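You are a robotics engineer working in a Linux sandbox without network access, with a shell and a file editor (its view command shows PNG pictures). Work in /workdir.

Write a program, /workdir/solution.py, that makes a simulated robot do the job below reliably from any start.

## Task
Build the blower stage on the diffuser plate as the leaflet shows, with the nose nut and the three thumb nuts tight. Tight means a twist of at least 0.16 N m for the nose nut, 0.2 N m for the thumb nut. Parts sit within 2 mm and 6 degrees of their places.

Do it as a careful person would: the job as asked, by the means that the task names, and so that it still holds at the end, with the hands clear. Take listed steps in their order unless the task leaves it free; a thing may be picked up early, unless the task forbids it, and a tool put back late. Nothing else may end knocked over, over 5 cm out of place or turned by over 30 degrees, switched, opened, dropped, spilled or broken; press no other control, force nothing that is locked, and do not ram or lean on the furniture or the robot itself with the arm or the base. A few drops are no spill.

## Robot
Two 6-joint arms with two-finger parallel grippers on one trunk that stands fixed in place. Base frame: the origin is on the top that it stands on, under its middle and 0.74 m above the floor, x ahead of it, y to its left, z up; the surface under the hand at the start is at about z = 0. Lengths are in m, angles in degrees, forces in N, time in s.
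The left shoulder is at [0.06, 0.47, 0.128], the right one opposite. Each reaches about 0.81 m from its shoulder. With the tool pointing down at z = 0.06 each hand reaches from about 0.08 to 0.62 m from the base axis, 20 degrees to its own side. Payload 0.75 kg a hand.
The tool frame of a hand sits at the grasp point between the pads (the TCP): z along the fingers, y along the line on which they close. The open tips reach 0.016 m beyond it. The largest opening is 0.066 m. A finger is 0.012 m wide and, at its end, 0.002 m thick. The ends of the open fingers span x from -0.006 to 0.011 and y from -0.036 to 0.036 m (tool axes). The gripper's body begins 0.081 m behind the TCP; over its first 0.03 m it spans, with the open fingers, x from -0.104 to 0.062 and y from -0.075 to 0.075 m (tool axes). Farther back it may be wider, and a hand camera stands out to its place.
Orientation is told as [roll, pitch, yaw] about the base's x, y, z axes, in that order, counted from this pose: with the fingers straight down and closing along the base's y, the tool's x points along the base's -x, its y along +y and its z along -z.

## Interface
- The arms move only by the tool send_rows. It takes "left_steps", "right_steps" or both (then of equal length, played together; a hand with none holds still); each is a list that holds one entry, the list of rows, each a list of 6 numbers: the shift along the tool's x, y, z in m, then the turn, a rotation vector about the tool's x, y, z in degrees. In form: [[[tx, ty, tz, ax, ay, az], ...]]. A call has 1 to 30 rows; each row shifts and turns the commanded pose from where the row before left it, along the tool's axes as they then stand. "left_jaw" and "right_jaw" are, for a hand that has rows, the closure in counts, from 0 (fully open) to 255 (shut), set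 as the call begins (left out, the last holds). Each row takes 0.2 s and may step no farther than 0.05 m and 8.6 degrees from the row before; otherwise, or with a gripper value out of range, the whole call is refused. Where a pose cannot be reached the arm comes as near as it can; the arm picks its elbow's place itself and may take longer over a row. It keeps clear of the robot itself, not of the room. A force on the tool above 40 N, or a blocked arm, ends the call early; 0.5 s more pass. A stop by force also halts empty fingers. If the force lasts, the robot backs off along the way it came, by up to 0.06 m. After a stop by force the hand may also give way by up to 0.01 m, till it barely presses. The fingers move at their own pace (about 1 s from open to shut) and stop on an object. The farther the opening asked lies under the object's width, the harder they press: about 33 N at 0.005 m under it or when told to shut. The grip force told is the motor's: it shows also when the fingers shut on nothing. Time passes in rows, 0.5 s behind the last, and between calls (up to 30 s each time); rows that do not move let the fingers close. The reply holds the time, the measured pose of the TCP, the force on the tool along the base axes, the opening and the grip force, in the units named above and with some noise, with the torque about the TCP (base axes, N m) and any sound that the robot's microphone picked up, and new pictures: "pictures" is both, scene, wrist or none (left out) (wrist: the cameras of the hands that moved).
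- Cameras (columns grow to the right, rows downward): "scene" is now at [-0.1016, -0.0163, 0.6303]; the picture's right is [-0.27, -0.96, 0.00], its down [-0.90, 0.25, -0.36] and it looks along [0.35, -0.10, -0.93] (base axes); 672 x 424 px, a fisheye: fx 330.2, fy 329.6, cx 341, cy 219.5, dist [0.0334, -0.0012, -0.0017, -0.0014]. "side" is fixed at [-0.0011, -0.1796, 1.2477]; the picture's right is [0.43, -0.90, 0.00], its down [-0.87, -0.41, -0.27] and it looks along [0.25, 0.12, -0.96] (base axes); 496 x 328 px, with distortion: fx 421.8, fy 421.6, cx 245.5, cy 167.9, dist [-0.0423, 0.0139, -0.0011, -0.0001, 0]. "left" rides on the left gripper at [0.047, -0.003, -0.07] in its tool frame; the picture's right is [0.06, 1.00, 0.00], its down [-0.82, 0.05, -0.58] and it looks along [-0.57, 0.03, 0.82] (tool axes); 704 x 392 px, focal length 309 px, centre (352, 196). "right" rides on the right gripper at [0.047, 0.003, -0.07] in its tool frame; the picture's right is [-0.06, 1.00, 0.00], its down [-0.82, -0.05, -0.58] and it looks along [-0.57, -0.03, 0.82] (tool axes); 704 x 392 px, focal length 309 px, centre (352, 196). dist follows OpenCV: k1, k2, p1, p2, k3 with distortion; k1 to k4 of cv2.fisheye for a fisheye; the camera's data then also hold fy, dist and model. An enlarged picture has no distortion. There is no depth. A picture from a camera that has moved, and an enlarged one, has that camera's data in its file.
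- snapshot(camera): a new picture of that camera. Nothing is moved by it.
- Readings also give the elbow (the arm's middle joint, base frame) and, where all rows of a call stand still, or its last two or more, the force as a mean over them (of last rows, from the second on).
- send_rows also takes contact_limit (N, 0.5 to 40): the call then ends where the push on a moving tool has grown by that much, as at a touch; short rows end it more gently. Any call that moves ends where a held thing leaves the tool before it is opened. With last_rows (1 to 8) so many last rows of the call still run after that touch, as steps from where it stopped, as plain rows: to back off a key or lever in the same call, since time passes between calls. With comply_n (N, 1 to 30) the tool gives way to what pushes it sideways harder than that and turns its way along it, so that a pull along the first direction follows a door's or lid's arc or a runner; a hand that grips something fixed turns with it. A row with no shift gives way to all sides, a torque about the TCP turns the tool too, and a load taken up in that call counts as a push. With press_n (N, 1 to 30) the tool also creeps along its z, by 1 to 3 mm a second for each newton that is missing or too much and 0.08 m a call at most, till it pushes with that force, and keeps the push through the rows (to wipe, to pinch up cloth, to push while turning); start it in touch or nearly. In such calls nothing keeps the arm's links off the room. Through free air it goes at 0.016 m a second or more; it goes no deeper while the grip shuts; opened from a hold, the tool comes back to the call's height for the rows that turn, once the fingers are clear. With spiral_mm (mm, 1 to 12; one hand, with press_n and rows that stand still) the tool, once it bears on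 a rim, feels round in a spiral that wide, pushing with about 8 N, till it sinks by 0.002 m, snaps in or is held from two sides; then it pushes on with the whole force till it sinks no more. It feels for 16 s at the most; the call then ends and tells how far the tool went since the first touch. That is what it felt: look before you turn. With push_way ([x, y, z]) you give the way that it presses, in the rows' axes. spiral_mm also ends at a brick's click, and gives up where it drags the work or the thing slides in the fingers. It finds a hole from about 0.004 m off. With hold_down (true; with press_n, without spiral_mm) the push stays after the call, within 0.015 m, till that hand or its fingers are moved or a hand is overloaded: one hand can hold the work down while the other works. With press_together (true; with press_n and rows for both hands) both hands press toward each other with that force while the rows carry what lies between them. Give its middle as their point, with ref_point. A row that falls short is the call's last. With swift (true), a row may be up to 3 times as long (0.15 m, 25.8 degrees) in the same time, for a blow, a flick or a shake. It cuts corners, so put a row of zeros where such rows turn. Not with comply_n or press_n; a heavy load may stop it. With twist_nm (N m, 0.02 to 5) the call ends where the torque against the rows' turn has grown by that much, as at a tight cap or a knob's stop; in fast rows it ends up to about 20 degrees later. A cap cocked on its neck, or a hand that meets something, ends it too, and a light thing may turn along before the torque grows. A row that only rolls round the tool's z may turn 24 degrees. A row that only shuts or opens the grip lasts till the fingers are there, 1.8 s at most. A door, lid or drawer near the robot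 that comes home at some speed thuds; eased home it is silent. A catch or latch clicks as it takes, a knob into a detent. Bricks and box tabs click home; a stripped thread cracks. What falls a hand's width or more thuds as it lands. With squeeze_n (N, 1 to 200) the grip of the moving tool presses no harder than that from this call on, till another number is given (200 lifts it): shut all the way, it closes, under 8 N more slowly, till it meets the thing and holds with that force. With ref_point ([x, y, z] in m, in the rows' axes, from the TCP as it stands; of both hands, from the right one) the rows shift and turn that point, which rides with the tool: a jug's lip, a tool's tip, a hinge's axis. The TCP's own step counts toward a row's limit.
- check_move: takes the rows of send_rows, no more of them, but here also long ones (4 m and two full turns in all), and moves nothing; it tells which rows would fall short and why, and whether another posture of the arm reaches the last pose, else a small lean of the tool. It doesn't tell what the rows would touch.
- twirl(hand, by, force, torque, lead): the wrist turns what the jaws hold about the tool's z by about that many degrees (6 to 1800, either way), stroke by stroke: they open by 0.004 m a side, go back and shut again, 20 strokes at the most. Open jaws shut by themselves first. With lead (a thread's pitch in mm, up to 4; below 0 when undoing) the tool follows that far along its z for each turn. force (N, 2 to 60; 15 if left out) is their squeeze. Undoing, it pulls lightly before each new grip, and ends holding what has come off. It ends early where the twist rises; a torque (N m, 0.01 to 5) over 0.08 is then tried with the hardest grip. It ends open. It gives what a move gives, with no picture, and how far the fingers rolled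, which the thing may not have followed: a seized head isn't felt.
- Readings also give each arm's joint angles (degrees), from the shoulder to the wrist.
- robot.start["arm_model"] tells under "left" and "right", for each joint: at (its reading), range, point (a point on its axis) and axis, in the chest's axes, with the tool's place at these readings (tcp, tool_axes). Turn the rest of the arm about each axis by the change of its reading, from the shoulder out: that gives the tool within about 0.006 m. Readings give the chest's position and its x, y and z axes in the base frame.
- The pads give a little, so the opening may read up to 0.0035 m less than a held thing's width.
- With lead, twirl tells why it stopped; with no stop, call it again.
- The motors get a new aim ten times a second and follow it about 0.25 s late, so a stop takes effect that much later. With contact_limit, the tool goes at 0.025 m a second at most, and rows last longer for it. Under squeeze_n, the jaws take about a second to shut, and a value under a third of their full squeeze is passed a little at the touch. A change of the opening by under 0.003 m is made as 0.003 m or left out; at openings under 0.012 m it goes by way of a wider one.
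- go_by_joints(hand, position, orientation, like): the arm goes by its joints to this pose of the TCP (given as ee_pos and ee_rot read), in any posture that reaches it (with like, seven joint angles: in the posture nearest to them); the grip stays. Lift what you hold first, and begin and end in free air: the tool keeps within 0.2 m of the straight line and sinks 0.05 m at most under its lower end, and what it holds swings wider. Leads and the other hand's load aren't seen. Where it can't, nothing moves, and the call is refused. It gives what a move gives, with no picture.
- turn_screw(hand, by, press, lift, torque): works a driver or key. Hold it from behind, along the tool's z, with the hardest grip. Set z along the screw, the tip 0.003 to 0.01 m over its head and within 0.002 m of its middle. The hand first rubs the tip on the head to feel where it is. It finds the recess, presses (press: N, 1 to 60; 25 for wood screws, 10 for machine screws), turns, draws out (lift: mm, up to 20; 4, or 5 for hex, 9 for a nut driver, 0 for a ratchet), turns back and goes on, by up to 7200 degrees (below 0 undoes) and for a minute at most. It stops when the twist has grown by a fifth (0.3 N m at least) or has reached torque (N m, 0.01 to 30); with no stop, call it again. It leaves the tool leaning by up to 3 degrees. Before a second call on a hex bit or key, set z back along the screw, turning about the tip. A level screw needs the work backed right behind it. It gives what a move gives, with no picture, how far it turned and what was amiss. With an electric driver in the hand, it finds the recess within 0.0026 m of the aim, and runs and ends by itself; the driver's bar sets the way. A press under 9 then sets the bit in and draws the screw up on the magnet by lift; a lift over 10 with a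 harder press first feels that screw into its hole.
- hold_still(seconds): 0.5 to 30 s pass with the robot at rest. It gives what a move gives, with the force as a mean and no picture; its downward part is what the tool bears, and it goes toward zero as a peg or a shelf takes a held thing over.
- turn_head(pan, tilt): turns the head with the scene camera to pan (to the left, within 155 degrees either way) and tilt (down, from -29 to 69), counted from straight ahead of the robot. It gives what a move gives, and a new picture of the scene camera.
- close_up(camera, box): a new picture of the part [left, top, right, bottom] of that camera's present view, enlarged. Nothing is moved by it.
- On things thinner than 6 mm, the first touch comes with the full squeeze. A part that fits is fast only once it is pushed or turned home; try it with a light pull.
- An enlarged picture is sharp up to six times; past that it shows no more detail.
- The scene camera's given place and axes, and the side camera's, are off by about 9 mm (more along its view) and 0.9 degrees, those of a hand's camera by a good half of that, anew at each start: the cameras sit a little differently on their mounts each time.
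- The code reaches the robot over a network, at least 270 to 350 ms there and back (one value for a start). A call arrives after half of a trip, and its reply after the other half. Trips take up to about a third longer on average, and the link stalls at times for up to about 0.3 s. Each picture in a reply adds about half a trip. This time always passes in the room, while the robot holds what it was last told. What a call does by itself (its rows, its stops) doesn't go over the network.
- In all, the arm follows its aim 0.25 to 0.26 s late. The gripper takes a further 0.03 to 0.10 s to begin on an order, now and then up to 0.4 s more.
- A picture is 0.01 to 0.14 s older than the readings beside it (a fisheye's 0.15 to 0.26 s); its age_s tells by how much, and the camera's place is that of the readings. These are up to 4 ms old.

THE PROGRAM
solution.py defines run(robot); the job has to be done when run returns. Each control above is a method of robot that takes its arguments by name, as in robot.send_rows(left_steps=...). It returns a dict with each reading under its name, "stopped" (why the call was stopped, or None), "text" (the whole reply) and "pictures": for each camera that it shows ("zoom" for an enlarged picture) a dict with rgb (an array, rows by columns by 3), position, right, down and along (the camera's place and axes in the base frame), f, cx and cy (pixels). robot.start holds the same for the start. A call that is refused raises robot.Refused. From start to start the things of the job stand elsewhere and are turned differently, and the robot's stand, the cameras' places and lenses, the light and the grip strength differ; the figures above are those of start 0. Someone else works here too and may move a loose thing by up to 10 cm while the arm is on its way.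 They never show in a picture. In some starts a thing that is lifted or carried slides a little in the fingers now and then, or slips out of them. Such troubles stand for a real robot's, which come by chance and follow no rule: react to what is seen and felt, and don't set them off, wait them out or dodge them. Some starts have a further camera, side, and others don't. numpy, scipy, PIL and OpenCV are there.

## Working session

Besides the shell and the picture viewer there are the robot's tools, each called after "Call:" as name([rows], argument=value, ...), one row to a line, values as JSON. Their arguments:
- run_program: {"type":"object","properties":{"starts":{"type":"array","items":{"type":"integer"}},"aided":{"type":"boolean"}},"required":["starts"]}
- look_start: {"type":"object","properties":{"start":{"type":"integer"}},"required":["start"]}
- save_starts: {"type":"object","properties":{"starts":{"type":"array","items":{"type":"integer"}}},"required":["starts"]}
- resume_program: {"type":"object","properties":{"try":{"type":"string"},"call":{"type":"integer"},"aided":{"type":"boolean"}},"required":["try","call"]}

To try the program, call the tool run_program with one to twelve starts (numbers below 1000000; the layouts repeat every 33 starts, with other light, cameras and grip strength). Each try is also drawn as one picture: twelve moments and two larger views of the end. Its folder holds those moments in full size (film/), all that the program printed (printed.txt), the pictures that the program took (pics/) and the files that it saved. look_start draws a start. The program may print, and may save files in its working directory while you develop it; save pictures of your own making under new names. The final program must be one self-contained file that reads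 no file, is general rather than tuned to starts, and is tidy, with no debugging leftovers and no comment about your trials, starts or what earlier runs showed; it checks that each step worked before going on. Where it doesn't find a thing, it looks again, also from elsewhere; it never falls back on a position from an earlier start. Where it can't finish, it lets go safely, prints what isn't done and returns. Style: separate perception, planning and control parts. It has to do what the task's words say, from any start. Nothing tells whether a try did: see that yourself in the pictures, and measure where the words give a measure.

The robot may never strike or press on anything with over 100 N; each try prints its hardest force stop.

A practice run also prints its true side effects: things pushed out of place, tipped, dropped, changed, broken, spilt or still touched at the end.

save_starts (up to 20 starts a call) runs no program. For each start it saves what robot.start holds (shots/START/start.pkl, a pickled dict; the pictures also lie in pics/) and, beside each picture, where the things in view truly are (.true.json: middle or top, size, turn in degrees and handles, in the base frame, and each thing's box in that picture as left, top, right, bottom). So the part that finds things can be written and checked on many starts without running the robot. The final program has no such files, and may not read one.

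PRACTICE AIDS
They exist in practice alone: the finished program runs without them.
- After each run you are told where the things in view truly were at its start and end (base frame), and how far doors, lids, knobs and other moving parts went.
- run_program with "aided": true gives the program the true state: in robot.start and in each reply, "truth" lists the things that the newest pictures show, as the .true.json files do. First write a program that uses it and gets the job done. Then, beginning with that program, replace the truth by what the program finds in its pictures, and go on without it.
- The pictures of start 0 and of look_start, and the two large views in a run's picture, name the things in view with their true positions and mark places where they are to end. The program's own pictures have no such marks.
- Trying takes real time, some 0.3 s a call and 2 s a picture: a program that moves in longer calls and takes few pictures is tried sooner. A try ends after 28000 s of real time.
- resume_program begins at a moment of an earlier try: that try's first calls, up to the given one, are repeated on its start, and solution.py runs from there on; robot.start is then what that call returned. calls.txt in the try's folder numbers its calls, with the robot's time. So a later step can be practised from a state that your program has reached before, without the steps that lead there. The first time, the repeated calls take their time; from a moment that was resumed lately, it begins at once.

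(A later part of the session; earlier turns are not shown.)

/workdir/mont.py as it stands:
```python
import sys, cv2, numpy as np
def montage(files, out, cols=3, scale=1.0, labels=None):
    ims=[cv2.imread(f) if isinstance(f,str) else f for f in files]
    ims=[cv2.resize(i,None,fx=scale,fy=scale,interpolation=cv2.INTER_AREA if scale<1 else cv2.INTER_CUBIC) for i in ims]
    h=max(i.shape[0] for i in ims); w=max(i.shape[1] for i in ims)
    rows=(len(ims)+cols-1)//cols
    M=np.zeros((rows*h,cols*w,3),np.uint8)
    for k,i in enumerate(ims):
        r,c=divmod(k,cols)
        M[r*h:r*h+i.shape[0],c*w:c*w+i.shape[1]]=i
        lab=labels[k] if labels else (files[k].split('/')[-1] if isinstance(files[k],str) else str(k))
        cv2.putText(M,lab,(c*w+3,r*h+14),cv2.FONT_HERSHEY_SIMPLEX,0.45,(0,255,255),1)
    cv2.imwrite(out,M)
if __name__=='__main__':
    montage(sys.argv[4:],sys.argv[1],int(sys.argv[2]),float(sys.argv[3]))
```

```bash
cd /workdir; d=$(ls -d runs/* | tail -1); echo $d; ls $d; cut -c1-200 $d/printed.txt
```

```text
runs/005_start0
calls.txt
film
film.png
log.pkl
pics
printed.txt
solution.py
a 3.7 [0.3008, -0.0601, 0.1321] [-1.1, 0.6, -0.1] F [6.5, 10.8, 2.4] T [-0.12, 0.15, -0.02] q [59.6, 25.5, 0.0, 72.4, 0.0, 83.3, 59.6] 0.066 0.0 None
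clock: 3.7
left_ee_pos: [0.2026, 0.5009, 0.2482]
left_ee_rot: [-0.1, 0.7, -0.1]
left_wrist_force: [5.7, 0.4, 3.6]
left_ft_torque: [0.07, -0.17, 0.03]
left_opening: 0.066
left_grasp_force: 0.1
left_joint angles: [-12.1, -40.0, 0.0, 120.0, -0.1, 100.7, -12.3]
left_elbow: [-0.0842, 0.439, 0.3961]
right_ee_pos: [0.3008, -0.0601, 0.1321]
right_ee_rot: [-1.1, 0.6, -0.1]
right_wrist_force: [6.5, 10.8, 2.4]
right_ft_torque: [-0.12, 0.15, -0.02]
right_opening: 0.066
right_grasp_force: 0.0
right_joint angles: [59.6, 25.5, 0.0, 72.4, 0.0, 83.3, 59.6]
right_elbow: [0.153, -0.3118, 0.373]
right joints allow a turn about the tool's z of: [110.0, -230.0]
chest position: [-0.0, -0.0, 0.128]
chest axes: [[1.0, 0.0, 0.0], [0.0, 1.0, 0.0], [0.0, 0.0, 1.0]]
head pan, tilt: [-15.6, 68.8]
still 4.7 [0.3006, -0.0602, 0.132] [-1.1, 0.6, -0.1] F [7.5, 11.2, 1.9] T [-0.16, 0.15, 0.02] q [59.6, 25.5, 0.0, 72.5, 0.0, 83.3, 59.6] 0.066 0.1 None
still 5.7 [0.3005, -0.0603, 0.1321] [-1.1, 0.6, -0.1] F [6.7, 10.0, 1.2] T [-0.14, 0.14, -0.05] q [59.6, 25.4, 0.0, 72.6, 0.0, 83.3, 59.6] 0.066 0.1 None
still 6.7 [0.3004, -0.0604, 0.1322] [-1.1, 0.6, -0.1] F [6.3, 9.3, 0.5] T [-0.14, 0.16, 0.03] q [59.6, 25.4, 0.0, 72.6, 0.0, 83.3, 59.6] 0.066 0.1 None
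ax0 +1 7.7 [0.3003, -0.0604, 0.1324] [-1.1, 0.6, 0.0] F [2.1, 3.1, -1.5] T [-0.01, 0.05, 0.02] q [59.6, 25.4, 0.0, 72.6, 0.0, 83.3, 59.6] 0.066 0.0 None
ax0 +1 8.7 [0.3007, -0.0602, 0.1326] [-1.1, 0.5, 0.0] F [2.0, 3.4, -1.0] T [0.0, 0.09, -0.01] q [59.6, 25.3, 0.0, 72.6, 0.0, 83.3, 59.6] 0.066 0.0 None
ax0 +1 9.7 [0.301, -0.0603, 0.1329] [-1.0, 0.5, -0.1] F [0.7, 0.9, -2.8] T [0.02, 0.04, -0.04] q [59.6, 25.3, 0.0, 72.6, 0.0, 83.3, 59.6] 0.066 0.1 None
ax0 +1 10.8 [0.3014, -0.06, 0.1335] [-0.9, 0.5, -0.1] F [-3.0, -4.3, -4.4] T [0.16, -0.04, -0.03] q [59.5, 25.3, 0.0, 72.5, 0.0, 83.3, 59.6] 0.066 0.1 None
ax0 +1 11.8 [0.303, -0.0608, 0.134] [-0.9, 0.4, -0.1] F [-1.9, -2.2, -3.8] T [0.11, -0.03, -0.04] q [59.3, 25.3, 0.0, 72.4, 0.0, 83.3, 59.4] 0.066 0.1 None
ax0 +1 12.8 [0.3032, -0.0607, 0.1344] [-0.8, 0.4, -0.1] F [-3.3, -3.7, -3.5] T [0.13, 0.02, -0.01] q [59.3, 25.3, 0.0, 72.3, 0.0, 83.3, 59.4] 0.066 0.0 None
ax0 +1 13.8 [0.3044, -0.0603, 0.1357] [-0.6, 0.3, -0.1] F [-2.9, -5.7, -3.6] T [0.22, -0.08, -0.03] q [59.2, 25.3, 0.0, 72.1, 0.0, 83.3, 59.3] 0.066 0.0 None
ax0 -1 14.8 [0.3046, -0.0602, 0.1361] [-0.6, 0.2, -0.1] F [-1.9, -1.6, -2.4] T [0.11, -0.02, -0.04] q [59.2, 25.3, 0.0, 72.0, 0.0, 83.3, 59.3] 0.066 0.1 None
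ax0 -1 15.8 [0.3049, -0.0601, 0.1365] [-0.5, 0.2, -0.1] F [-0.5, -1.3, -2.3] T [0.08, -0.03, -0.01] q [59.2, 25.2, 0.0, 72.0, -0.1, 83.3, 59.3] 0.066 0.1 None
ax0 -1 16.8 [0.3049, -0.06, 0.1367] [-0.5, 0.2, -0.1] F [-0.7, -1.2, -2.8] T [0.09, -0.05, -0.01] q [59.2, 25.2, 0.0, 72.0, -0.1, 83.3, 59.3] 0.066 0.1 None
ax0 -1 17.8 [0.3048, -0.06, 0.1369] [-0.5, 0.2, -0.1] F [2.3, 3.6, 0.0] T [0.02, 0.03, 0.02] q [59.2, 25.2, 0.0, 72.0, -0.1, 83.3, 59.3] 0.066 0.2 None
ax0 -1 18.8 [0.3036, -0.0596, 0.1371] [-0.5, 0.2, -0.1] F [3.0, 4.6, 0.1] T [0.01, 0.02, -0.01] q [59.3, 25.2, 0.0, 72.0, -0.1, 83.3, 59.4] 0.066 0.1 None
ax0 -1 19.9 [0.3035, -0.0596, 0.1371] [-0.5, 0.2, -0.1] F [6.0, 8.5, 0.8] T [-0.09, 0.07, 0.02] q [59.3, 25.2, 0.0, 72.0, -0.1, 83.3, 59.4] 0.066 0.1 None
ax0 -1 20.9 [0.3022, -0.0596, 0.1361] [-0.6, 0.2, -0.1] F [5.7, 9.6, 2.5] T [-0.13, 0.1, 0.03] q [59.5, 25.1, 0.0, 72.2, -0.1, 83.3, 59.5] 0.066 0.0 None
ax0 +1 21.9 [0.3017, -0.0597, 0.1358] [-0.7, 0.3, -0.1] F [3.9, 5.3, -0.7] T [-0.04, 0.09, -0.01] q [59.5, 25.1, 0.0, 72.3, -0.1, 83.3, 59.5] 0.066 0.0 None
ax0 +1 22.9 [0.3017, -0.0597, 0.1359] [-0.7, 0.3, -0.1] F [2.2, 5.4, -0.6] T [0.01, 0.08, -0.01] q [59.5, 25.1, 0.0, 72.3, -0.1, 83.3, 59.5] 0.066 0.0 None
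ax0 +1 23.9 [0.3017, -0.0597, 0.136] [-0.7, 0.3, -0.1] F [0.8, 3.2, -0.4] T [-0.01, 0.0, -0.01] q [59.5, 25.1, 0.0, 72.3, -0.1, 83.3, 59.5] 0.066 0.0 None
ax0 +1 24.9 [0.3022, -0.0599, 0.1362] [-0.6, 0.2, -0.1] F [-0.8, -0.3, -2.0] T [0.02, 0.03, -0.01] q [59.5, 25.1, 0.0, 72.3, -0.1, 83.3, 59.5] 0.066 0.1 None
ax0 +1 25.9 [0.303, -0.0603, 0.1366] [-0.6, 0.2, -0.1] F [-1.9, -2.4, -2.6] T [0.08, -0.01, -0.02] q [59.4, 25.1, 0.0, 72.3, -0.1, 83.3, 59.5] 0.066 0.1 None
ax0 +1 26.9 [0.3035, -0.0605, 0.137] [-0.6, 0.2, -0.1] F [-2.3, -2.8, -3.4] T [0.14, -0.06, -0.01] q [59.3, 25.1, 0.0, 72.2, -0.1, 83.3, 59.4] 0.066 0.1 None
ax0 +1 27.9 [0.3053, -0.0606, 0.1379] [-0.4, 0.1, -0.1] F [-3.6, -6.3, -4.1] T [0.17, -0.06, -0.01] q [59.2, 25.1, 0.0, 72.0, -0.1, 83.4, 59.2] 0.066 0.0 None
ax1 +1 28.9 [0.3056, -0.0599, 0.1388] [-0.2, 0.0, -0.1] F [-4.1, -7.2, -4.4] T [0.18, -0.08, -0.07] q [59.1, 25.1, 0.0, 71.8, -0.1, 83.4, 59.2] 0.066 0.0 None
ax1 +1 30.0 [0.3061, -0.0592, 0.1404] [-0.1, -0.1, -0.1] F [-4.2, -7.8, -4.3] T [0.25, -0.13, 0.01] q [59.1, 25.0, 0.0, 71.6, -0.1, 83.5, 59.2] 0.066 0.0 None
ax1 +1 31.0 [0.3063, -0.059, 0.1413] [0.0, -0.1, -0.1] F [-4.8, -7.4, -3.9] T [0.23, -0.11, 0.02] q [59.1, 25.1, 0.0, 71.4, -0.1, 83.5, 59.2] 0.066 0.0 None
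ax1 +1 32.0 [0.3069, -0.0574, 0.1441] [0.3, -0.3, -0.1] F [-5.6, -10.1, -4.4] T [0.19, -0.11, 0.03] q [59.1, 25.1, 0.0, 70.8, -0.1, 83.8, 59.2] 0.066 0.1 None
ax1 +1 33.0 [0.3069, -0.0575, 0.145] [0.3, -0.3, -0.1] F [-5.7, -8.9, -3.8] T [0.21, -0.12, 0.03] q [59.1, 25.1, 0.0, 70.6, -0.1, 83.9, 59.2] 0.066 0.0 None
ax1 +1 34.0 [0.3074, -0.0563, 0.1463] [0.4, -0.4, -0.1] F [-6.0, -11.3, -4.0] T [0.21, -0.1, 0.02] q [59.1, 25.1, 0.0, 70.3, -0.1, 84.0, 59.2] 0.066 0.0 None
ax1 +1 35.0 [0.3074, -0.055, 0.1455] [0.4, -0.4, -0.1] F [-6.2, -10.6, -3.3] T [0.2, -0.12, 0.07] q [59.2, 25.4, 0.0, 70.0, -0.1, 84.0, 59.3] 0.066 0.0 None
ax1 -1 36.0 [0.3075, -0.0548, 0.1459] [0.5, -0.4, -0.1] F [-3.9, -6.5, -2.5] T [0.17, -0.11, 0.02] q [59.2, 25.4, 0.0, 69.9, -0.1, 84.1, 59.3] 0.066 0.0 None
ax1 -1 37.0 [0.3075, -0.0548, 0.1459] [0.5, -0.4, -0.1] F [-0.9, 0.3, 2.0] T [-0.05, 0.05, 0.02] q [59.3, 25.4, 0.0, 69.9, -0.1, 84.1, 59.3] 0.066 0.1 None
ax1 -1 38.0 [0.3075, -0.0548, 0.1457] [0.4, -0.4, -0.1] F [0.7, 2.3, 2.2] T [0.0, 0.04, 0.0] q [59.3, 25.4, 0.0, 69.9, -0.1, 84.1, 59.3] 0.066 0.0 None
ax1 -1 39.0 [0.3071, -0.0556, 0.1447] [0.3, -0.3, -0.1] F [2.7, 4.9, 2.8] T [-0.13, 0.09, -0.04] q [59.2, 25.4, 0.0, 70.1, -0.1, 84.1, 59.3] 0.066 0.0 None
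ax1 -1 40.1 [0.3066, -0.0565, 0.143] [0.1, -0.2, -0.1] F [4.1, 5.4, 3.4] T [-0.19, 0.14, -0.02] q [59.2, 25.4, 0.0, 70.4, -0.1, 84.1, 59.3] 0.066 0.1 None
ax1 -1 41.1 [0.3065, -0.0573, 0.1421] [-0.1, -0.1, -0.1] F [3.4, 6.4, 2.9] T [-0.19, 0.12, -0.01] q [59.2, 25.4, 0.0, 70.6, -0.1, 84.0, 59.3] 0.066 0.1 None
ax1 -1 42.1 [0.3066, -0.0581, 0.1405] [-0.3, 0.0, -0.1] F [3.9, 7.0, 2.7] T [-0.18, 0.15, -0.04] q [59.1, 25.4, 0.0, 70.9, -0.1, 83.9, 59.2] 0.066 0.1 None
ax1 +1 43.1 [0.3065, -0.0583, 0.1404] [-0.3, 0.0, -0.1] F [2.4, 3.3, 1.1] T [-0.21, 0.1, 0.02] q [59.1, 25.4, 0.0, 71.0, -0.1, 83.9, 59.2] 0.066 0.0 None
ax1 +1 44.1 [0.3065, -0.0583, 0.1404] [-0.3, 0.0, -0.1] F [-0.7, -1.1, -0.5] T [-0.1, 0.07, -0.01] q [59.1, 25.4, 0.0, 71.0, -0.1, 83.9, 59.2] 0.066 0.1 None
ax1 +1 45.1 [0.3066, -0.0582, 0.1405] [-0.2, 0.0, -0.1] F [-3.7, -5.4, -2.6] T [0.04, 0.02, 0.0] q [59.1, 25.4, 0.0, 71.0, -0.1, 83.9, 59.2] 0.066 0.1 None
ax1 +1 46.1 [0.3072, -0.0576, 0.1415] [-0.1, -0.1, -0.1] F [-4.1, -7.5, -3.7] T [0.17, -0.06, -0.01] q [59.1, 25.4, 0.0, 70.8, -0.1, 83.9, 59.2] 0.066 0.1 None
ax1 +1 47.1 [0.3076, -0.0566, 0.1431] [0.2, -0.3, -0.1] F [-5.1, -9.3, -3.3] T [0.23, -0.12, -0.01] q [59.1, 25.4, 0.0, 70.4, -0.1, 83.9, 59.2] 0.066 0.0 None
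ax1 +1 48.1 [0.3076, -0.0564, 0.1434] [0.2, -0.3, -0.1] F [-4.0, -8.2, -3.3] T [0.17, -0.1, -0.01] q [59.2, 25.4, 0.0, 70.3, -0.1, 84.0, 59.3] 0.066 0.0 None
ax1 +1 49.2 [0.3075, -0.0551, 0.1452] [0.4, -0.4, -0.1] F [-5.5, -10.1, -3.4] T [0.22, -0.14, 0.05] q [59.2, 25.4, 0.0, 70.0, -0.1, 84.1, 59.3] 0.066 0.0 None
ax2 +1 50.2 [0.3073, -0.0548, 0.1466] [0.4, -0.4, -0.1] F [-6.5, -10.2, -3.8] T [0.18, -0.13, 0.02] q [59.3, 25.4, 0.0, 69.7, -0.1, 84.3, 59.3] 0.066 0.1 None
ax2 +1 51.2 [0.3075, -0.0548, 0.148] [0.4, -0.4, -0.1] F [-5.7, -10.9, -4.2] T [0.2, -0.1, 0.06] q [59.3, 25.5, 0.0, 69.4, -0.1, 84.6, 59.3] 0.066 0.1 None
ax2 +1 52.2 [0.3075, -0.0548, 0.149] [0.4, -0.4, -0.1] F [-6.4, -11.4, -3.7] T [0.17, -0.1, -0.01] q [59.3, 25.5, 0.0, 69.2, -0.1, 84.8, 59.3] 0.066 0.1 None
ax2 +1 53.2 [0.3075, -0.0548, 0.1492] [0.3, -0.4, -0.1] F [-4.4, -7.4, -3.1] T [0.16, -0.11, 0.01] q [59.3, 25.5, 0.0, 69.2, -0.1, 84.9, 59.3] 0.066 0.0 None
ax2 +1 54.2 [0.3072, -0.0551, 0.1493] [0.2, -0.3, -0.1] F [-5.5, -9.3, -3.5] T [0.2, -0.09, 0.0] q [59.3, 25.5, 0.0, 69.1, -0.1, 85.1, 59.3] 0.066 0.1 None
ax2 +1 55.2 [0.3072, -0.0546, 0.1503] [0.2, -0.3, -0.1] F [-5.2, -10.0, -4.4] T [0.22, -0.13, -0.01] q [59.3, 25.5, 0.0, 68.8, -0.1, 85.3, 59.3] 0.066 0.1 None
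ax2 +1 56.2 [0.3072, -0.0543, 0.1505] [0.3, -0.3, -0.1] F [-4.6, -9.3, -3.4] T [0.24, -0.1, 0.04] q [59.3, 25.5, 0.0, 68.7, -0.1, 85.3, 59.3] 0.066 0.1 None
ax2 -1 57.2 [0.3072, -0.0543, 0.1506] [0.3, -0.3, 0.0] F [-2.2, -4.4, -2.3] T [0.04, -0.03, 0.02] q [59.3, 25.6, 0.0, 68.7, -0.1, 85.4, 59.3] 0.066 0.0 None
ax2 -1 58.2 [0.3072, -0.0542, 0.1507] [0.3, -0.3, 0.0] F [-1.5, -3.4, 1.1] T [-0.07, 0.05, 0.0] q [59.3, 25.6, 0.0, 68.7, -0.1, 85.4, 59.3] 0.066 0.0 None
ax2 -1 59.3 [0.3072, -0.0541, 0.1506] [0.3, -0.3, 0.0] F [-0.2, -1.6, 2.2] T [-0.16, 0.15, 0.02] q [59.3, 25.6, 0.0, 68.7, -0.1, 85.4, 59.3] 0.066 0.0 None
ax2 -1 60.3 [0.3077, -0.0539, 0.1507] [0.4, -0.4, 0.0] F [1.9, 1.5, 2.5] T [-0.22, 0.12, 0.0] q [59.3, 25.6, 0.0, 68.7, -0.1, 85.2, 59.3] 0.066 0.2 None
ax2 -1 61.3 [0.3078, -0.0535, 0.1505] [0.5, -0.5, 0.0] F [0.0, 0.0, 2.3] T [-0.23, 0.15, 0.03] q [59.3, 25.6, 0.0, 68.7, -0.1, 85.0, 59.3] 0.066 0.1 None
ax2 -1 62.3 [0.3076, -0.0531, 0.15] [0.5, -0.5, 0.0] F [2.0, 1.9, 3.2] T [-0.19, 0.16, 0.02] q [59.3, 25.6, 0.0, 68.7, -0.1, 84.9, 59.3] 0.066 0.0 None
ax2 -1 63.3 [0.3082, -0.0529, 0.1496] [0.6, -0.5, 0.0] F [2.2, 4.0, 4.1] T [-0.19, 0.14, 0.0] q [59.3, 25.6, 0.0, 68.9, -0.1, 84.7, 59.3] 0.066 0.0 None
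ax2 +1 64.3 [0.3081, -0.053, 0.1493] [0.6, -0.5, 0.0] F [0.5, 0.0, 2.0] T [-0.1, 0.06, 0.01] q [59.3, 25.7, 0.0, 68.9, -0.1, 84.7, 59.3] 0.066 0.1 None
ax2 +1 65.3 [0.308, -0.053, 0.1491] [0.6, -0.5, 0.0] F [-2.1, -3.5, 0.4] T [0.13, -0.1, 0.01] q [59.3, 25.7, 0.0, 68.9, -0.1, 84.7, 59.3] 0.066 0.0 None
ax2 +1 66.3 [0.3077, -0.0529, 0.1489] [0.5, -0.5, 0.0] F [-2.7, -5.4, -1.7] T [0.16, -0.11, 0.03] q [59.3, 25.7, 0.0, 68.9, -0.1, 84.8, 59.3] 0.066 0.0 None
ax2 +1 67.3 [0.3075, -0.0533, 0.1489] [0.4, -0.4, 0.0] F [-2.8, -5.9, -1.9] T [0.2, -0.14, 0.05] q [59.3, 25.7, 0.0, 68.9, -0.1, 84.9, 59.3] 0.066 0.1 None
ax2 +1 68.4 [0.3071, -0.0534, 0.1488] [0.3, -0.4, 0.0] F [-3.0, -4.4, -2.2] T [0.21, -0.15, 0.02] q [59.3, 25.7, 0.0, 68.9, -0.1, 85.0, 59.3] 0.066 0.0 None
ax2 +1 69.4 [0.3068, -0.0538, 0.149] [0.1, -0.3, 0.0] F [-5.9, -8.4, -3.2] T [0.18, -0.15, 0.02] q [59.4, 25.7, 0.0, 68.8, -0.1, 85.3, 59.3] 0.066 0.1 None
ax2 +1 70.4 [0.307, -0.0543, 0.1492] [0.0, -0.2, 0.0] F [-5.0, -6.9, -3.2] T [0.21, -0.06, 0.0] q [59.4, 25.7, 0.0, 68.7, -0.1, 85.4, 59.3] 0.066 0.0 None
still 73.2 [0.3068, -0.0537, 0.15] [0.1, -0.2, 0.0] F [-4.2, -6.4, -3.0] T [0.16, -0.06, 0.04] q [59.4, 25.7, 0.0, 68.6, -0.1, 85.5, 59.3] 0.066 0.1 None
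still 76.0 [0.3069, -0.0534, 0.1504] [0.1, -0.3, 0.0] F [-3.0, -3.9, -2.6] T [0.14, -0.08, 0.03] q [59.4, 25.8, 0.0, 68.5, -0.1, 85.5, 59.3] 0.066 0.1 None
still 78.8 [0.307, -0.0535, 0.1507] [0.2, -0.3, 0.0] F [-1.7, -3.6, -1.6] T [0.14, -0.02, -0.01] q [59.4, 25.8, 0.0, 68.4, -0.1, 85.6, 59.3] 0.066 0.1 None
[0.3, -0.06, 0.14][0, 0, 0] 80.2 [0.3027, -0.0594, 0.1311] [-1.0, 0.5, -0.1] F [6.2, 10.4, 1.2] T [-0.23, 0.05, 0.03] q [59.4, 25.7, 0.0, 72.2, 0.0, 83.2, 59.4] 0.066 0.1 None
[0.27, -0.03, 0.18][0, 0, 0] 83.0 [0.2678, -0.0323, 0.184] [0.5, -0.2, 0.0] F [-1.9, -5.2, -3.4] T [0.03, 0.04, 0.0] q [64.6, 25.5, 0.0, 62.5, 0.1, 91.5, 64.5] 0.066 0.1 None
[0.3, -0.06, 0.14][0, 0, 45] 86.6 [0.299, -0.057, 0.134] [-0.3, 0.7, 45.1] F [4.2, 10.2, 0.7] T [-0.12, 0.0, 0.0] q [60.0, 25.4, 0.0, 72.2, -0.1, 83.2, 14.8] 0.066 0.1 None
[0.32, -0.08, 0.14][0, 0, 90] 90.2 [0.3196, -0.0795, 0.1391] [0.1, -0.2, 90.1] F [3.9, 7.3, -1.5] T [0.12, -0.2, 0.02] q [56.3, 22.9, 0.0, 75.2, 0.2, 81.8, -33.9] 0.066 0.0 None
[0.36, -0.06, 0.14][0, 0, 135] 93.7 [0.3583, -0.0637, 0.1542] [-1.3, -0.4, 134.7] F [-3.6, -4.0, 0.0] T [-0.16, 0.13, -0.03] q [53.6, 29.5, 0.0, 61.6, 0.2, 87.5, -81.1] 0.066 0.0 None
[0.38, -0.03, 0.14][0, 0, 180] 97.3 [0.3824, -0.0299, 0.1405] [-0.1, 0.0, 179.6] F [-9.8, -15.0, -4.2] T [0.22, -0.05, -0.02] q [53.8, 42.7, 0.0, 41.2, 0.0, 96.0, -125.9] 0.066 0.1 None
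[0.3, -0.06, 0.14][0, 0, 60] 103.0 [0.3016, -0.059, 0.1252] [-0.2, 1.9, 61.0] F [7.1, 11.2, 1.1] T [-0.2, 0.04, 0.04] q [59.7, 26.5, 0.0, 72.2, -0.2, 83.3, -1.4] 0.066 0.1 None
[0.3, -0.0, 0.14][0, 0, -45] 108.4 [0.2995, -0.0017, 0.1562] [1.8, 0.4, -45.0] F [-5.4, -14.1, -4.6] T [0.24, -0.06, 0.0] q [63.0, 34.7, 0.0, 52.4, -0.1, 91.1, 108.0] 0.066 0.0 None
[0.32, 0.0, 0.14][0, 0, -90] 112.0 [0.3173, 0.0012, 0.1402] [0.1, -0.2, -90.1] F [-4.4, -9.6, -1.8] T [-0.07, 0.0, 0.05] q [61.4, 39.8, 0.0, 46.4, -0.2, 93.8, 151.4] 0.066 0.1 None
```

```bash
cd /workdir; ls runs/005_start0/pics/*.png | tr '\n' ' '; python3 mont.py v/a.png 3 0.9 runs/005_start0/pics/0[5-9]*_right.png
```

```text
runs/005_start0/pics/000_left.png runs/005_start0/pics/000_right.png runs/005_start0/pics/000_scene.png runs/005_start0/pics/000_side.png runs/005_start0/pics/088_zoom.png runs/005_start0/pics/089_right.png runs/005_start0/pics/091_zoom.png runs/005_start0/pics/092_right.png runs/005_start0/pics/095_zoom.png runs/005_start0/pics/096_right.png runs/005_start0/pics/098_zoom.png runs/005_start0/pics/099_right.png runs/005_start0/pics/102_zoom.png runs/005_start0/pics/103_right.png runs/005_start0/pics/105_zoom.png runs/005_start0/pics/106_right.png runs/005_start0/pics/109_zoom.png runs/005_start0/pics/110_right.png runs/005_start0/pics/112_zoom.png runs/005_start0/pics/114_right.png runs/005_start0/pics/116_zoom.png runs/005_start0/pics/117_right.png 
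```

View /workdir/v/a.png

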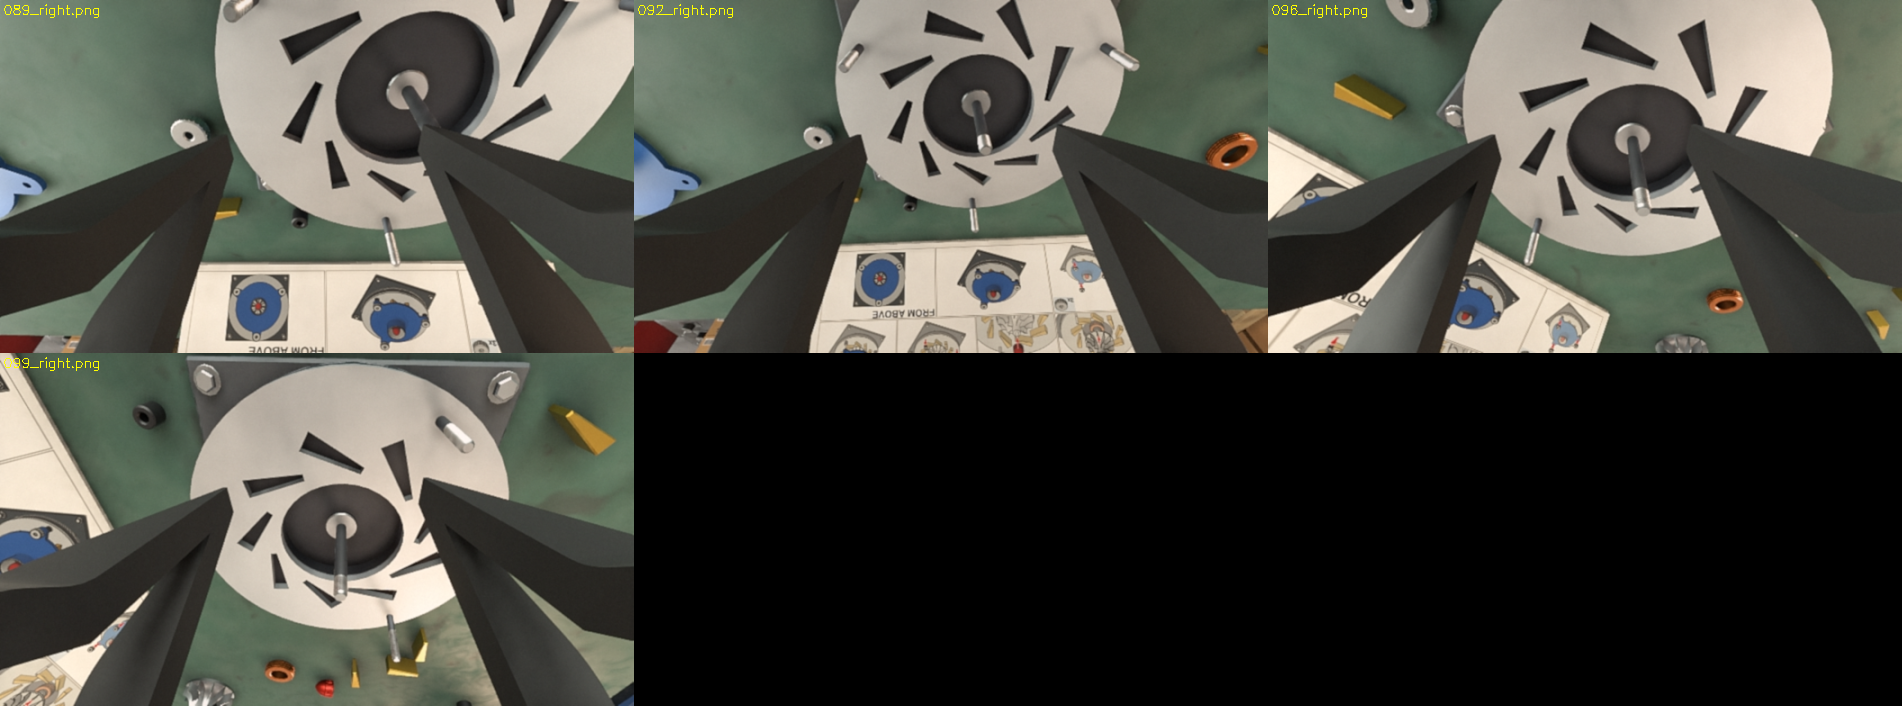

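View /workdir/runs/005_start0/pics/091_zoom.png

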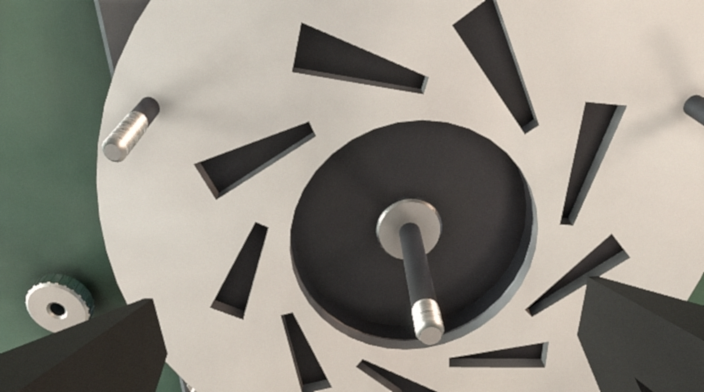

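```bash
cd /workdir; cat runs/005_start0/pics/091_zoom.json; echo; cat runs/005_start0/pics/092_right.json; echo; python3 - <<'EOF'
import json,collections,numpy as np
D=collections.defaultdict(list)
for s in range(33):
    T=json.load(open(f'/workdir/shots/{s}/pics/000_scene.true.json'))['things']
    names=collections.Counter(t['name'] for t in T)
    if s<33: print(s,dict((k.split()[-1],v) for k,v in names.items()))
    for t in T: D[t['name']].append(t['centre']+t['size']+[t['tilt']])
for k,v in D.items():
    v=np.array(v); print(k,len(v),v.min(0),v.max(0))
EOF
```

```text
{"position": [0.2196, -0.0303, 0.2534], "right": [0.0593, 0.9982, 0.0065], "down": [0.8142, -0.0521, 0.5783], "along": [0.5776, -0.029, -0.8158], "f": 618.4, "cx": 352.0, "cy": 392.0, "age_s": 0.029}
{"position": [0.2196, -0.0302, 0.2535], "right": [0.0592, 0.9983, 0.0068], "down": [0.8141, -0.0522, 0.5784], "along": [0.5778, -0.0287, -0.8157], "f": 309.2, "cx": 352.0, "cy": 196.0, "age_s": 0.031}
0 {'vane': 9, 'collar': 1, 'seal': 1, 'impeller': 1, 'shroud': 1, 'sleeve': 3}
1 {'vane': 9, 'collar': 1, 'seal': 1, 'impeller': 1, 'shroud': 1, 'sleeve': 3}
2 {'vane': 9, 'collar': 1, 'seal': 1, 'impeller': 1, 'shroud': 1, 'sleeve': 2, 'nut': 1}
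3 {'vane': 9, 'collar': 1, 'seal': 1, 'impeller': 1, 'shroud': 1, 'sleeve': 3}
4 {'vane': 9, 'collar': 1, 'seal': 1, 'impeller': 1, 'shroud': 1, 'sleeve': 3}
5 {'vane': 9, 'collar': 1, 'seal': 1, 'impeller': 1, 'shroud': 1, 'sleeve': 3}
6 {'vane': 9, 'collar': 1, 'seal': 1, 'impeller': 1, 'shroud': 1, 'sleeve': 3}
7 {'vane': 9, 'collar': 1, 'seal': 1, 'impeller': 1, 'shroud': 1, 'sleeve': 2, 'nut': 1}
8 {'vane': 9, 'collar': 1, 'seal': 1, 'impeller': 1, 'shroud': 1, 'sleeve': 2, 'nut': 1}
9 {'vane': 9, 'collar': 1, 'seal': 1, 'impeller': 1, 'shroud': 1, 'sleeve': 3}
10 {'vane': 9, 'collar': 1, 'seal': 1, 'impeller': 1, 'shroud': 1, 'sleeve': 3}
11 {'vane': 9, 'collar': 1, 'seal': 1, 'impeller': 1, 'shroud': 1, 'sleeve': 3}
12 {'vane': 9, 'collar': 1, 'seal': 1, 'impeller': 1, 'shroud': 1, 'sleeve': 3}
13 {'vane': 9, 'collar': 1, 'seal': 1, 'impeller': 1, 'shroud': 1, 'sleeve': 3}
14 {'vane': 9, 'collar': 1, 'seal': 1, 'impeller': 1, 'shroud': 1, 'sleeve': 3}
15 {'vane': 9, 'collar': 1, 'seal': 1, 'impeller': 1, 'shroud': 1, 'sleeve': 3}
16 {'vane': 9, 'collar': 1, 'seal': 1, 'impeller': 1, 'shroud': 1, 'sleeve': 3}
17 {'vane': 9, 'collar': 1, 'seal': 1, 'impeller': 1, 'shroud': 1, 'sleeve': 3}
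18 {'vane': 9, 'collar': 1, 'seal': 1, 'impeller': 1, 'shroud': 1, 'sleeve': 2, 'nut': 1}
19 {'vane': 9, 'collar': 1, 'seal': 1, 'impeller': 1, 'shroud': 1, 'sleeve': 3}
20 {'vane': 9, 'collar': 1, 'seal': 1, 'impeller': 1, 'shroud': 1, 'sleeve': 3}
21 {'vane': 9, 'collar': 1, 'seal': 1, 'impeller': 1, 'shroud': 1, 'sleeve': 3}
22 {'vane': 9, 'collar': 1, 'seal': 1, 'impeller': 1, 'shroud': 1, 'sleeve': 3}
23 {'vane': 9, 'collar': 1, 'seal': 1, 'impeller': 1, 'shroud': 1, 'sleeve': 3}
24 {'vane': 9, 'collar': 1, 'seal': 1, 'impeller': 1, 'shroud': 1, 'sleeve': 3}
25 {'vane': 9, 'collar': 1, 'seal': 1, 'impeller': 1, 'shroud': 1, 'sleeve': 3}
26 {'vane': 9, 'collar': 1, 'seal': 1, 'impeller': 1, 'shroud': 1, 'sleeve': 3}
27 {'vane': 9, 'collar': 1, 'seal': 1, 'impeller': 1, 'shroud': 1, 'sleeve': 3}
28 {'vane': 9, 'collar': 1, 'seal': 1, 'impeller': 1, 'shroud': 1, 'sleeve': 3}
29 {'vane': 9, 'collar': 1, 'seal': 1, 'impeller': 1, 'shroud': 1, 'sleeve': 3}
30 {'vane': 9, 'collar': 1, 'seal': 1, 'impeller': 1, 'shroud': 1, 'sleeve': 3}
31 {'vane': 9, 'collar': 1, 'seal': 1, 'impeller': 1, 'shroud': 1, 'sleeve': 3}
32 {'vane': 9, 'collar': 1, 'seal': 1, 'impeller': 1, 'shroud': 1, 'sleeve': 3}
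diffuser vane 297 [ 0.    -0.288  0.011  0.038  0.012  0.021  0.   ] [0.584 0.664 0.011 0.038 0.012 0.021 0.   ]
shaft collar 33 [ 0.089 -0.141  0.005  0.022  0.022  0.01   0.   ] [0.501 0.61  0.005 0.022 0.022 0.01  0.   ]
labyrinth seal 33 [ 0.067 -0.026  0.006  0.041  0.041  0.012  0.   ] [0.488 0.507 0.006 0.041 0.041 0.012 0.   ]
stage impeller 33 [ 0.043 -0.042  0.023  0.08   0.08   0.046  0.   ] [0.604 0.506 0.023 0.08  0.08  0.046 0.   ]
inlet shroud 33 [ 0.218 -0.565  0.023  0.187  0.186  0.046  0.   ] [ 0.53  -0.243  0.023  0.187  0.186  0.046  0.   ]
spacer sleeve 95 [ 0.058 -0.577  0.008  0.016  0.016  0.016  0.   ] [0.491 0.262 0.008 0.016 0.016 0.016 0.   ]
nose nut 4 [ 3.15e-01 -6.80e-02  1.10e-02  2.20e-02  2.20e-02  2.60e-02  9.00e+01] [4.86e-01 3.55e-01 1.10e-02 2.20e-02 2.20e-02 2.60e-02 9.00e+01]
```

```bash
cd /workdir; cat > dev/vis.py <<'EOF'
import numpy as np, cv2, json, pickle, glob
from scipy.spatial.transform import Rotation as Rot
np.set_printoptions(precision=4,suppress=True,linewidth=200)
def load(path):
    j=json.load(open(path[:-4]+'.json')); 
    for k in ('position','right','down','along','dist'):
        if k in j: j[k]=np.array(j[k],float)
    j['rgb']=cv2.imread(path)[:,:,::-1].copy(); return j
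def camRt(p):
    R=np.stack([p['right'],p['down'],p['along']],1); u,_,v=np.linalg.svd(R); return u@v,np.array(p['position'])
def proj(p,X,Rt=None):
    R,t=Rt or camRt(p); c=(np.asarray(X,float)-t)@R
    x=c[...,0]/c[...,2]; y=c[...,1]/c[...,2]
    if p.get('model')=='fisheye':
        r=np.hypot(c[...,0],c[...,1])+1e-12; th=np.arctan2(r,c[...,2]); k=p['dist']; t2=th*th
        d=th*(1+t2*(k[0]+t2*(k[1]+t2*(k[2]+t2*k[3])))); x=c[...,0]/r*d; y=c[...,1]/r*d
    return np.stack([p['f']*x+p['cx'],p.get('fy',p['f'])*y+p['cy']],-1)
def back(p,uv,z,Rt=None):
    R,t=Rt or camRt(p); uv=np.asarray(uv,float)
    d=np.stack([(uv[...,0]-p['cx'])/p['f'],(uv[...,1]-p['cy'])/p['f'],np.ones(uv.shape[:-1])],-1)@R.T
    return t+d*((z-t[2])/d[...,2])[...,None]
def rect(p,c,half,z,res=0.00025,Rt=None):
    n=int(2*half/res); a=(np.arange(n)-n/2)*res
    X=np.stack([c[0]-a[:,None]+0*a[None,:],c[1]-a[None,:]+0*a[:,None],np.full((n,n),z)],-1)
    uv=proj(p,X,Rt).astype(np.float32)
    return cv2.remap(p['rgb'],uv[...,0],uv[...,1],cv2.INTER_CUBIC)
EOF
python3 - <<'EOF'
import sys; sys.path.insert(0,'/workdir/dev')
from vis import *
p=load('/workdir/runs/004_start0/pics/010_zoom.png')
q=load('/workdir/runs/005_start0/pics/091_zoom.png')
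print({k:v for k,v in p.items() if k!='rgb'})
for z in (0.02,0.03,0.04,0.05):
    print(z,back(p,[[296,343],[67,345],[525,345],[294,184],[113,431],[479,429]],z))
    a=back(q,[[291,240],[537,232]],z); print(a,np.linalg.norm(a[0]-a[1]))
    a=back(p,[[204,343],[388,343]],z); print(np.linalg.norm(a[0]-a[1]))
print(back(p,[[70,588],[528,586],[532,203],[607,196]],0))
EOF
```

```text
{'position': array([-0.0897,  0.    ,  0.6379]), 'right': array([ 0.0008, -1.    ,  0.    ]), 'down': array([-0.8835, -0.0007, -0.4684]), 'along': array([ 0.4684,  0.0004, -0.8835]), 'f': 1510.2, 'cx': 291.3, 'cy': 528.8, 'age_s': 0.191}
0.02 [[ 0.3421 -0.002   0.02  ]
 [ 0.3408  0.1114  0.02  ]
 [ 0.341  -0.1153  0.02  ]
 [ 0.4435 -0.001   0.02  ]
 [ 0.2909  0.0858  0.02  ]
 [ 0.2922 -0.0898  0.02  ]]
[[ 0.3101 -0.0582  0.02  ]
 [ 0.3128  0.0383  0.02  ]] 0.09653679088042857
0.09115532731646939
0.03 [[ 0.3351 -0.0019  0.03  ]
 [ 0.3338  0.1096  0.03  ]
 [ 0.334  -0.1135  0.03  ]
 [ 0.4349 -0.001   0.03  ]
 [ 0.2847  0.0844  0.03  ]
 [ 0.286  -0.0883  0.03  ]]
[[ 0.3062 -0.057   0.03  ]
 [ 0.3088  0.0353  0.03  ]] 0.09240068158820798
0.08968008330746355
0.04 [[ 0.3281 -0.0019  0.04  ]
 [ 0.3269  0.1078  0.04  ]
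 [ 0.327  -0.1116  0.04  ]
 [ 0.4262 -0.001   0.04  ]
 [ 0.2786  0.083   0.04  ]
 [ 0.2798 -0.0869  0.04  ]]
[[ 0.3023 -0.0558  0.04  ]
 [ 0.3048  0.0324  0.04  ]] 0.08826457229598739
0.08820483929845774
0.05 [[ 0.3211 -0.0019  0.05  ]
 [ 0.3199  0.106   0.05  ]
 [ 0.3201 -0.1097  0.05  ]
 [ 0.4176 -0.0009  0.05  ]
 [ 0.2724  0.0817  0.05  ]
 [ 0.2736 -0.0854  0.05  ]]
[[ 0.2985 -0.0546  0.05  ]
 [ 0.3008  0.0295  0.05  ]] 0.08412846300376679
0.08672959528945191
[[ 0.217   0.1039  0.    ]
 [ 0.2182 -0.1107  0.    ]
 [ 0.4477 -0.1295  0.    ]
 [ 0.4525 -0.1705  0.    ]]
```

```bash
cd /workdir; python3 - <<'EOF'
import sys; sys.path.insert(0,'/workdir/dev')
from vis import *
p=load('/workdir/runs/004_start0/pics/010_zoom.png')
c=np.array([0.3285,-0.002])
im=rect(p,c,0.12,0.04,0.00025)
cv2.imwrite('/workdir/v/a.png',im[:,:,::-1])
g=im.astype(float).mean(2)
m=(g<125).astype(np.uint8)
n,lab,st,ce=cv2.connectedComponentsWithStats(m)
for i in range(1,n):
    if 3000<st[i,4]<9000:
        cnt=max(cv2.findContours((lab==i).astype(np.uint8),cv2.RETR_EXTERNAL,cv2.CHAIN_APPROX_NONE)[0],key=len)
        ap=cv2.approxPolyDP(cnt,6,True)[:,0]
        P=np.stack([-(ap[:,1]-480)*0.25,-(ap[:,0]-480)*0.25],1)
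        cc=np.array([-(ce[i,1]-480)*.25,-(ce[i,0]-480)*.25])
        print(st[i,4]/16,'r',np.hypot(*cc),'ang',np.degrees(np.arctan2(cc[1],cc[0])),P.tolist())
EOF
```

```text
361.4375 r 65.43140171904625 ang 0.6357877348643928 [[80.25, 11.25], [70.25, 17.5], [50.75, -17.0], [54.5, -19.25]]
370.1875 r 65.0410638688361 ang -38.587913503523396 [[69.0, -42.0], [64.5, -30.0], [28.0, -45.25], [29.25, -48.75]]
365.5625 r 65.4737043858901 ang 40.16348771061905 [[54.75, 59.5], [42.0, 58.5], [50.5, 19.0], [54.75, 21.25]]
359.8125 r 64.3024165123636 ang -78.34873752390855 [[31.0, -64.5], [-6.25, -51.25], [-9.0, -54.75], [25.5, -75.75]]
361.0625 r 65.1282362836126 ang 79.71096363203421 [[29.5, 49.0], [4.5, 80.25], [-4.25, 72.25], [26.25, 46.5]]
364.875 r 64.38998988126993 ang 119.33034595743176 [[-8.25, 56.5], [-47.75, 63.75], [-49.0, 51.5], [-9.0, 52.0]]
365.625 r 63.29308538724103 ang -118.83853676789481 [[-17.25, -68.0], [-37.75, -34.25], [-42.0, -35.0], [-29.25, -73.25]]
366.5 r 63.639150791185536 ang 159.42644771775403 [[-39.5, 34.25], [-42.75, 37.25], [-77.0, 17.75], [-69.25, 7.5]]
367.3125 r 63.140049687497985 ang -159.68264283697022 [[-51.25, 0.0], [-56.25, 0.0], [-69.25, -36.75], [-56.75, -39.25]]
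```

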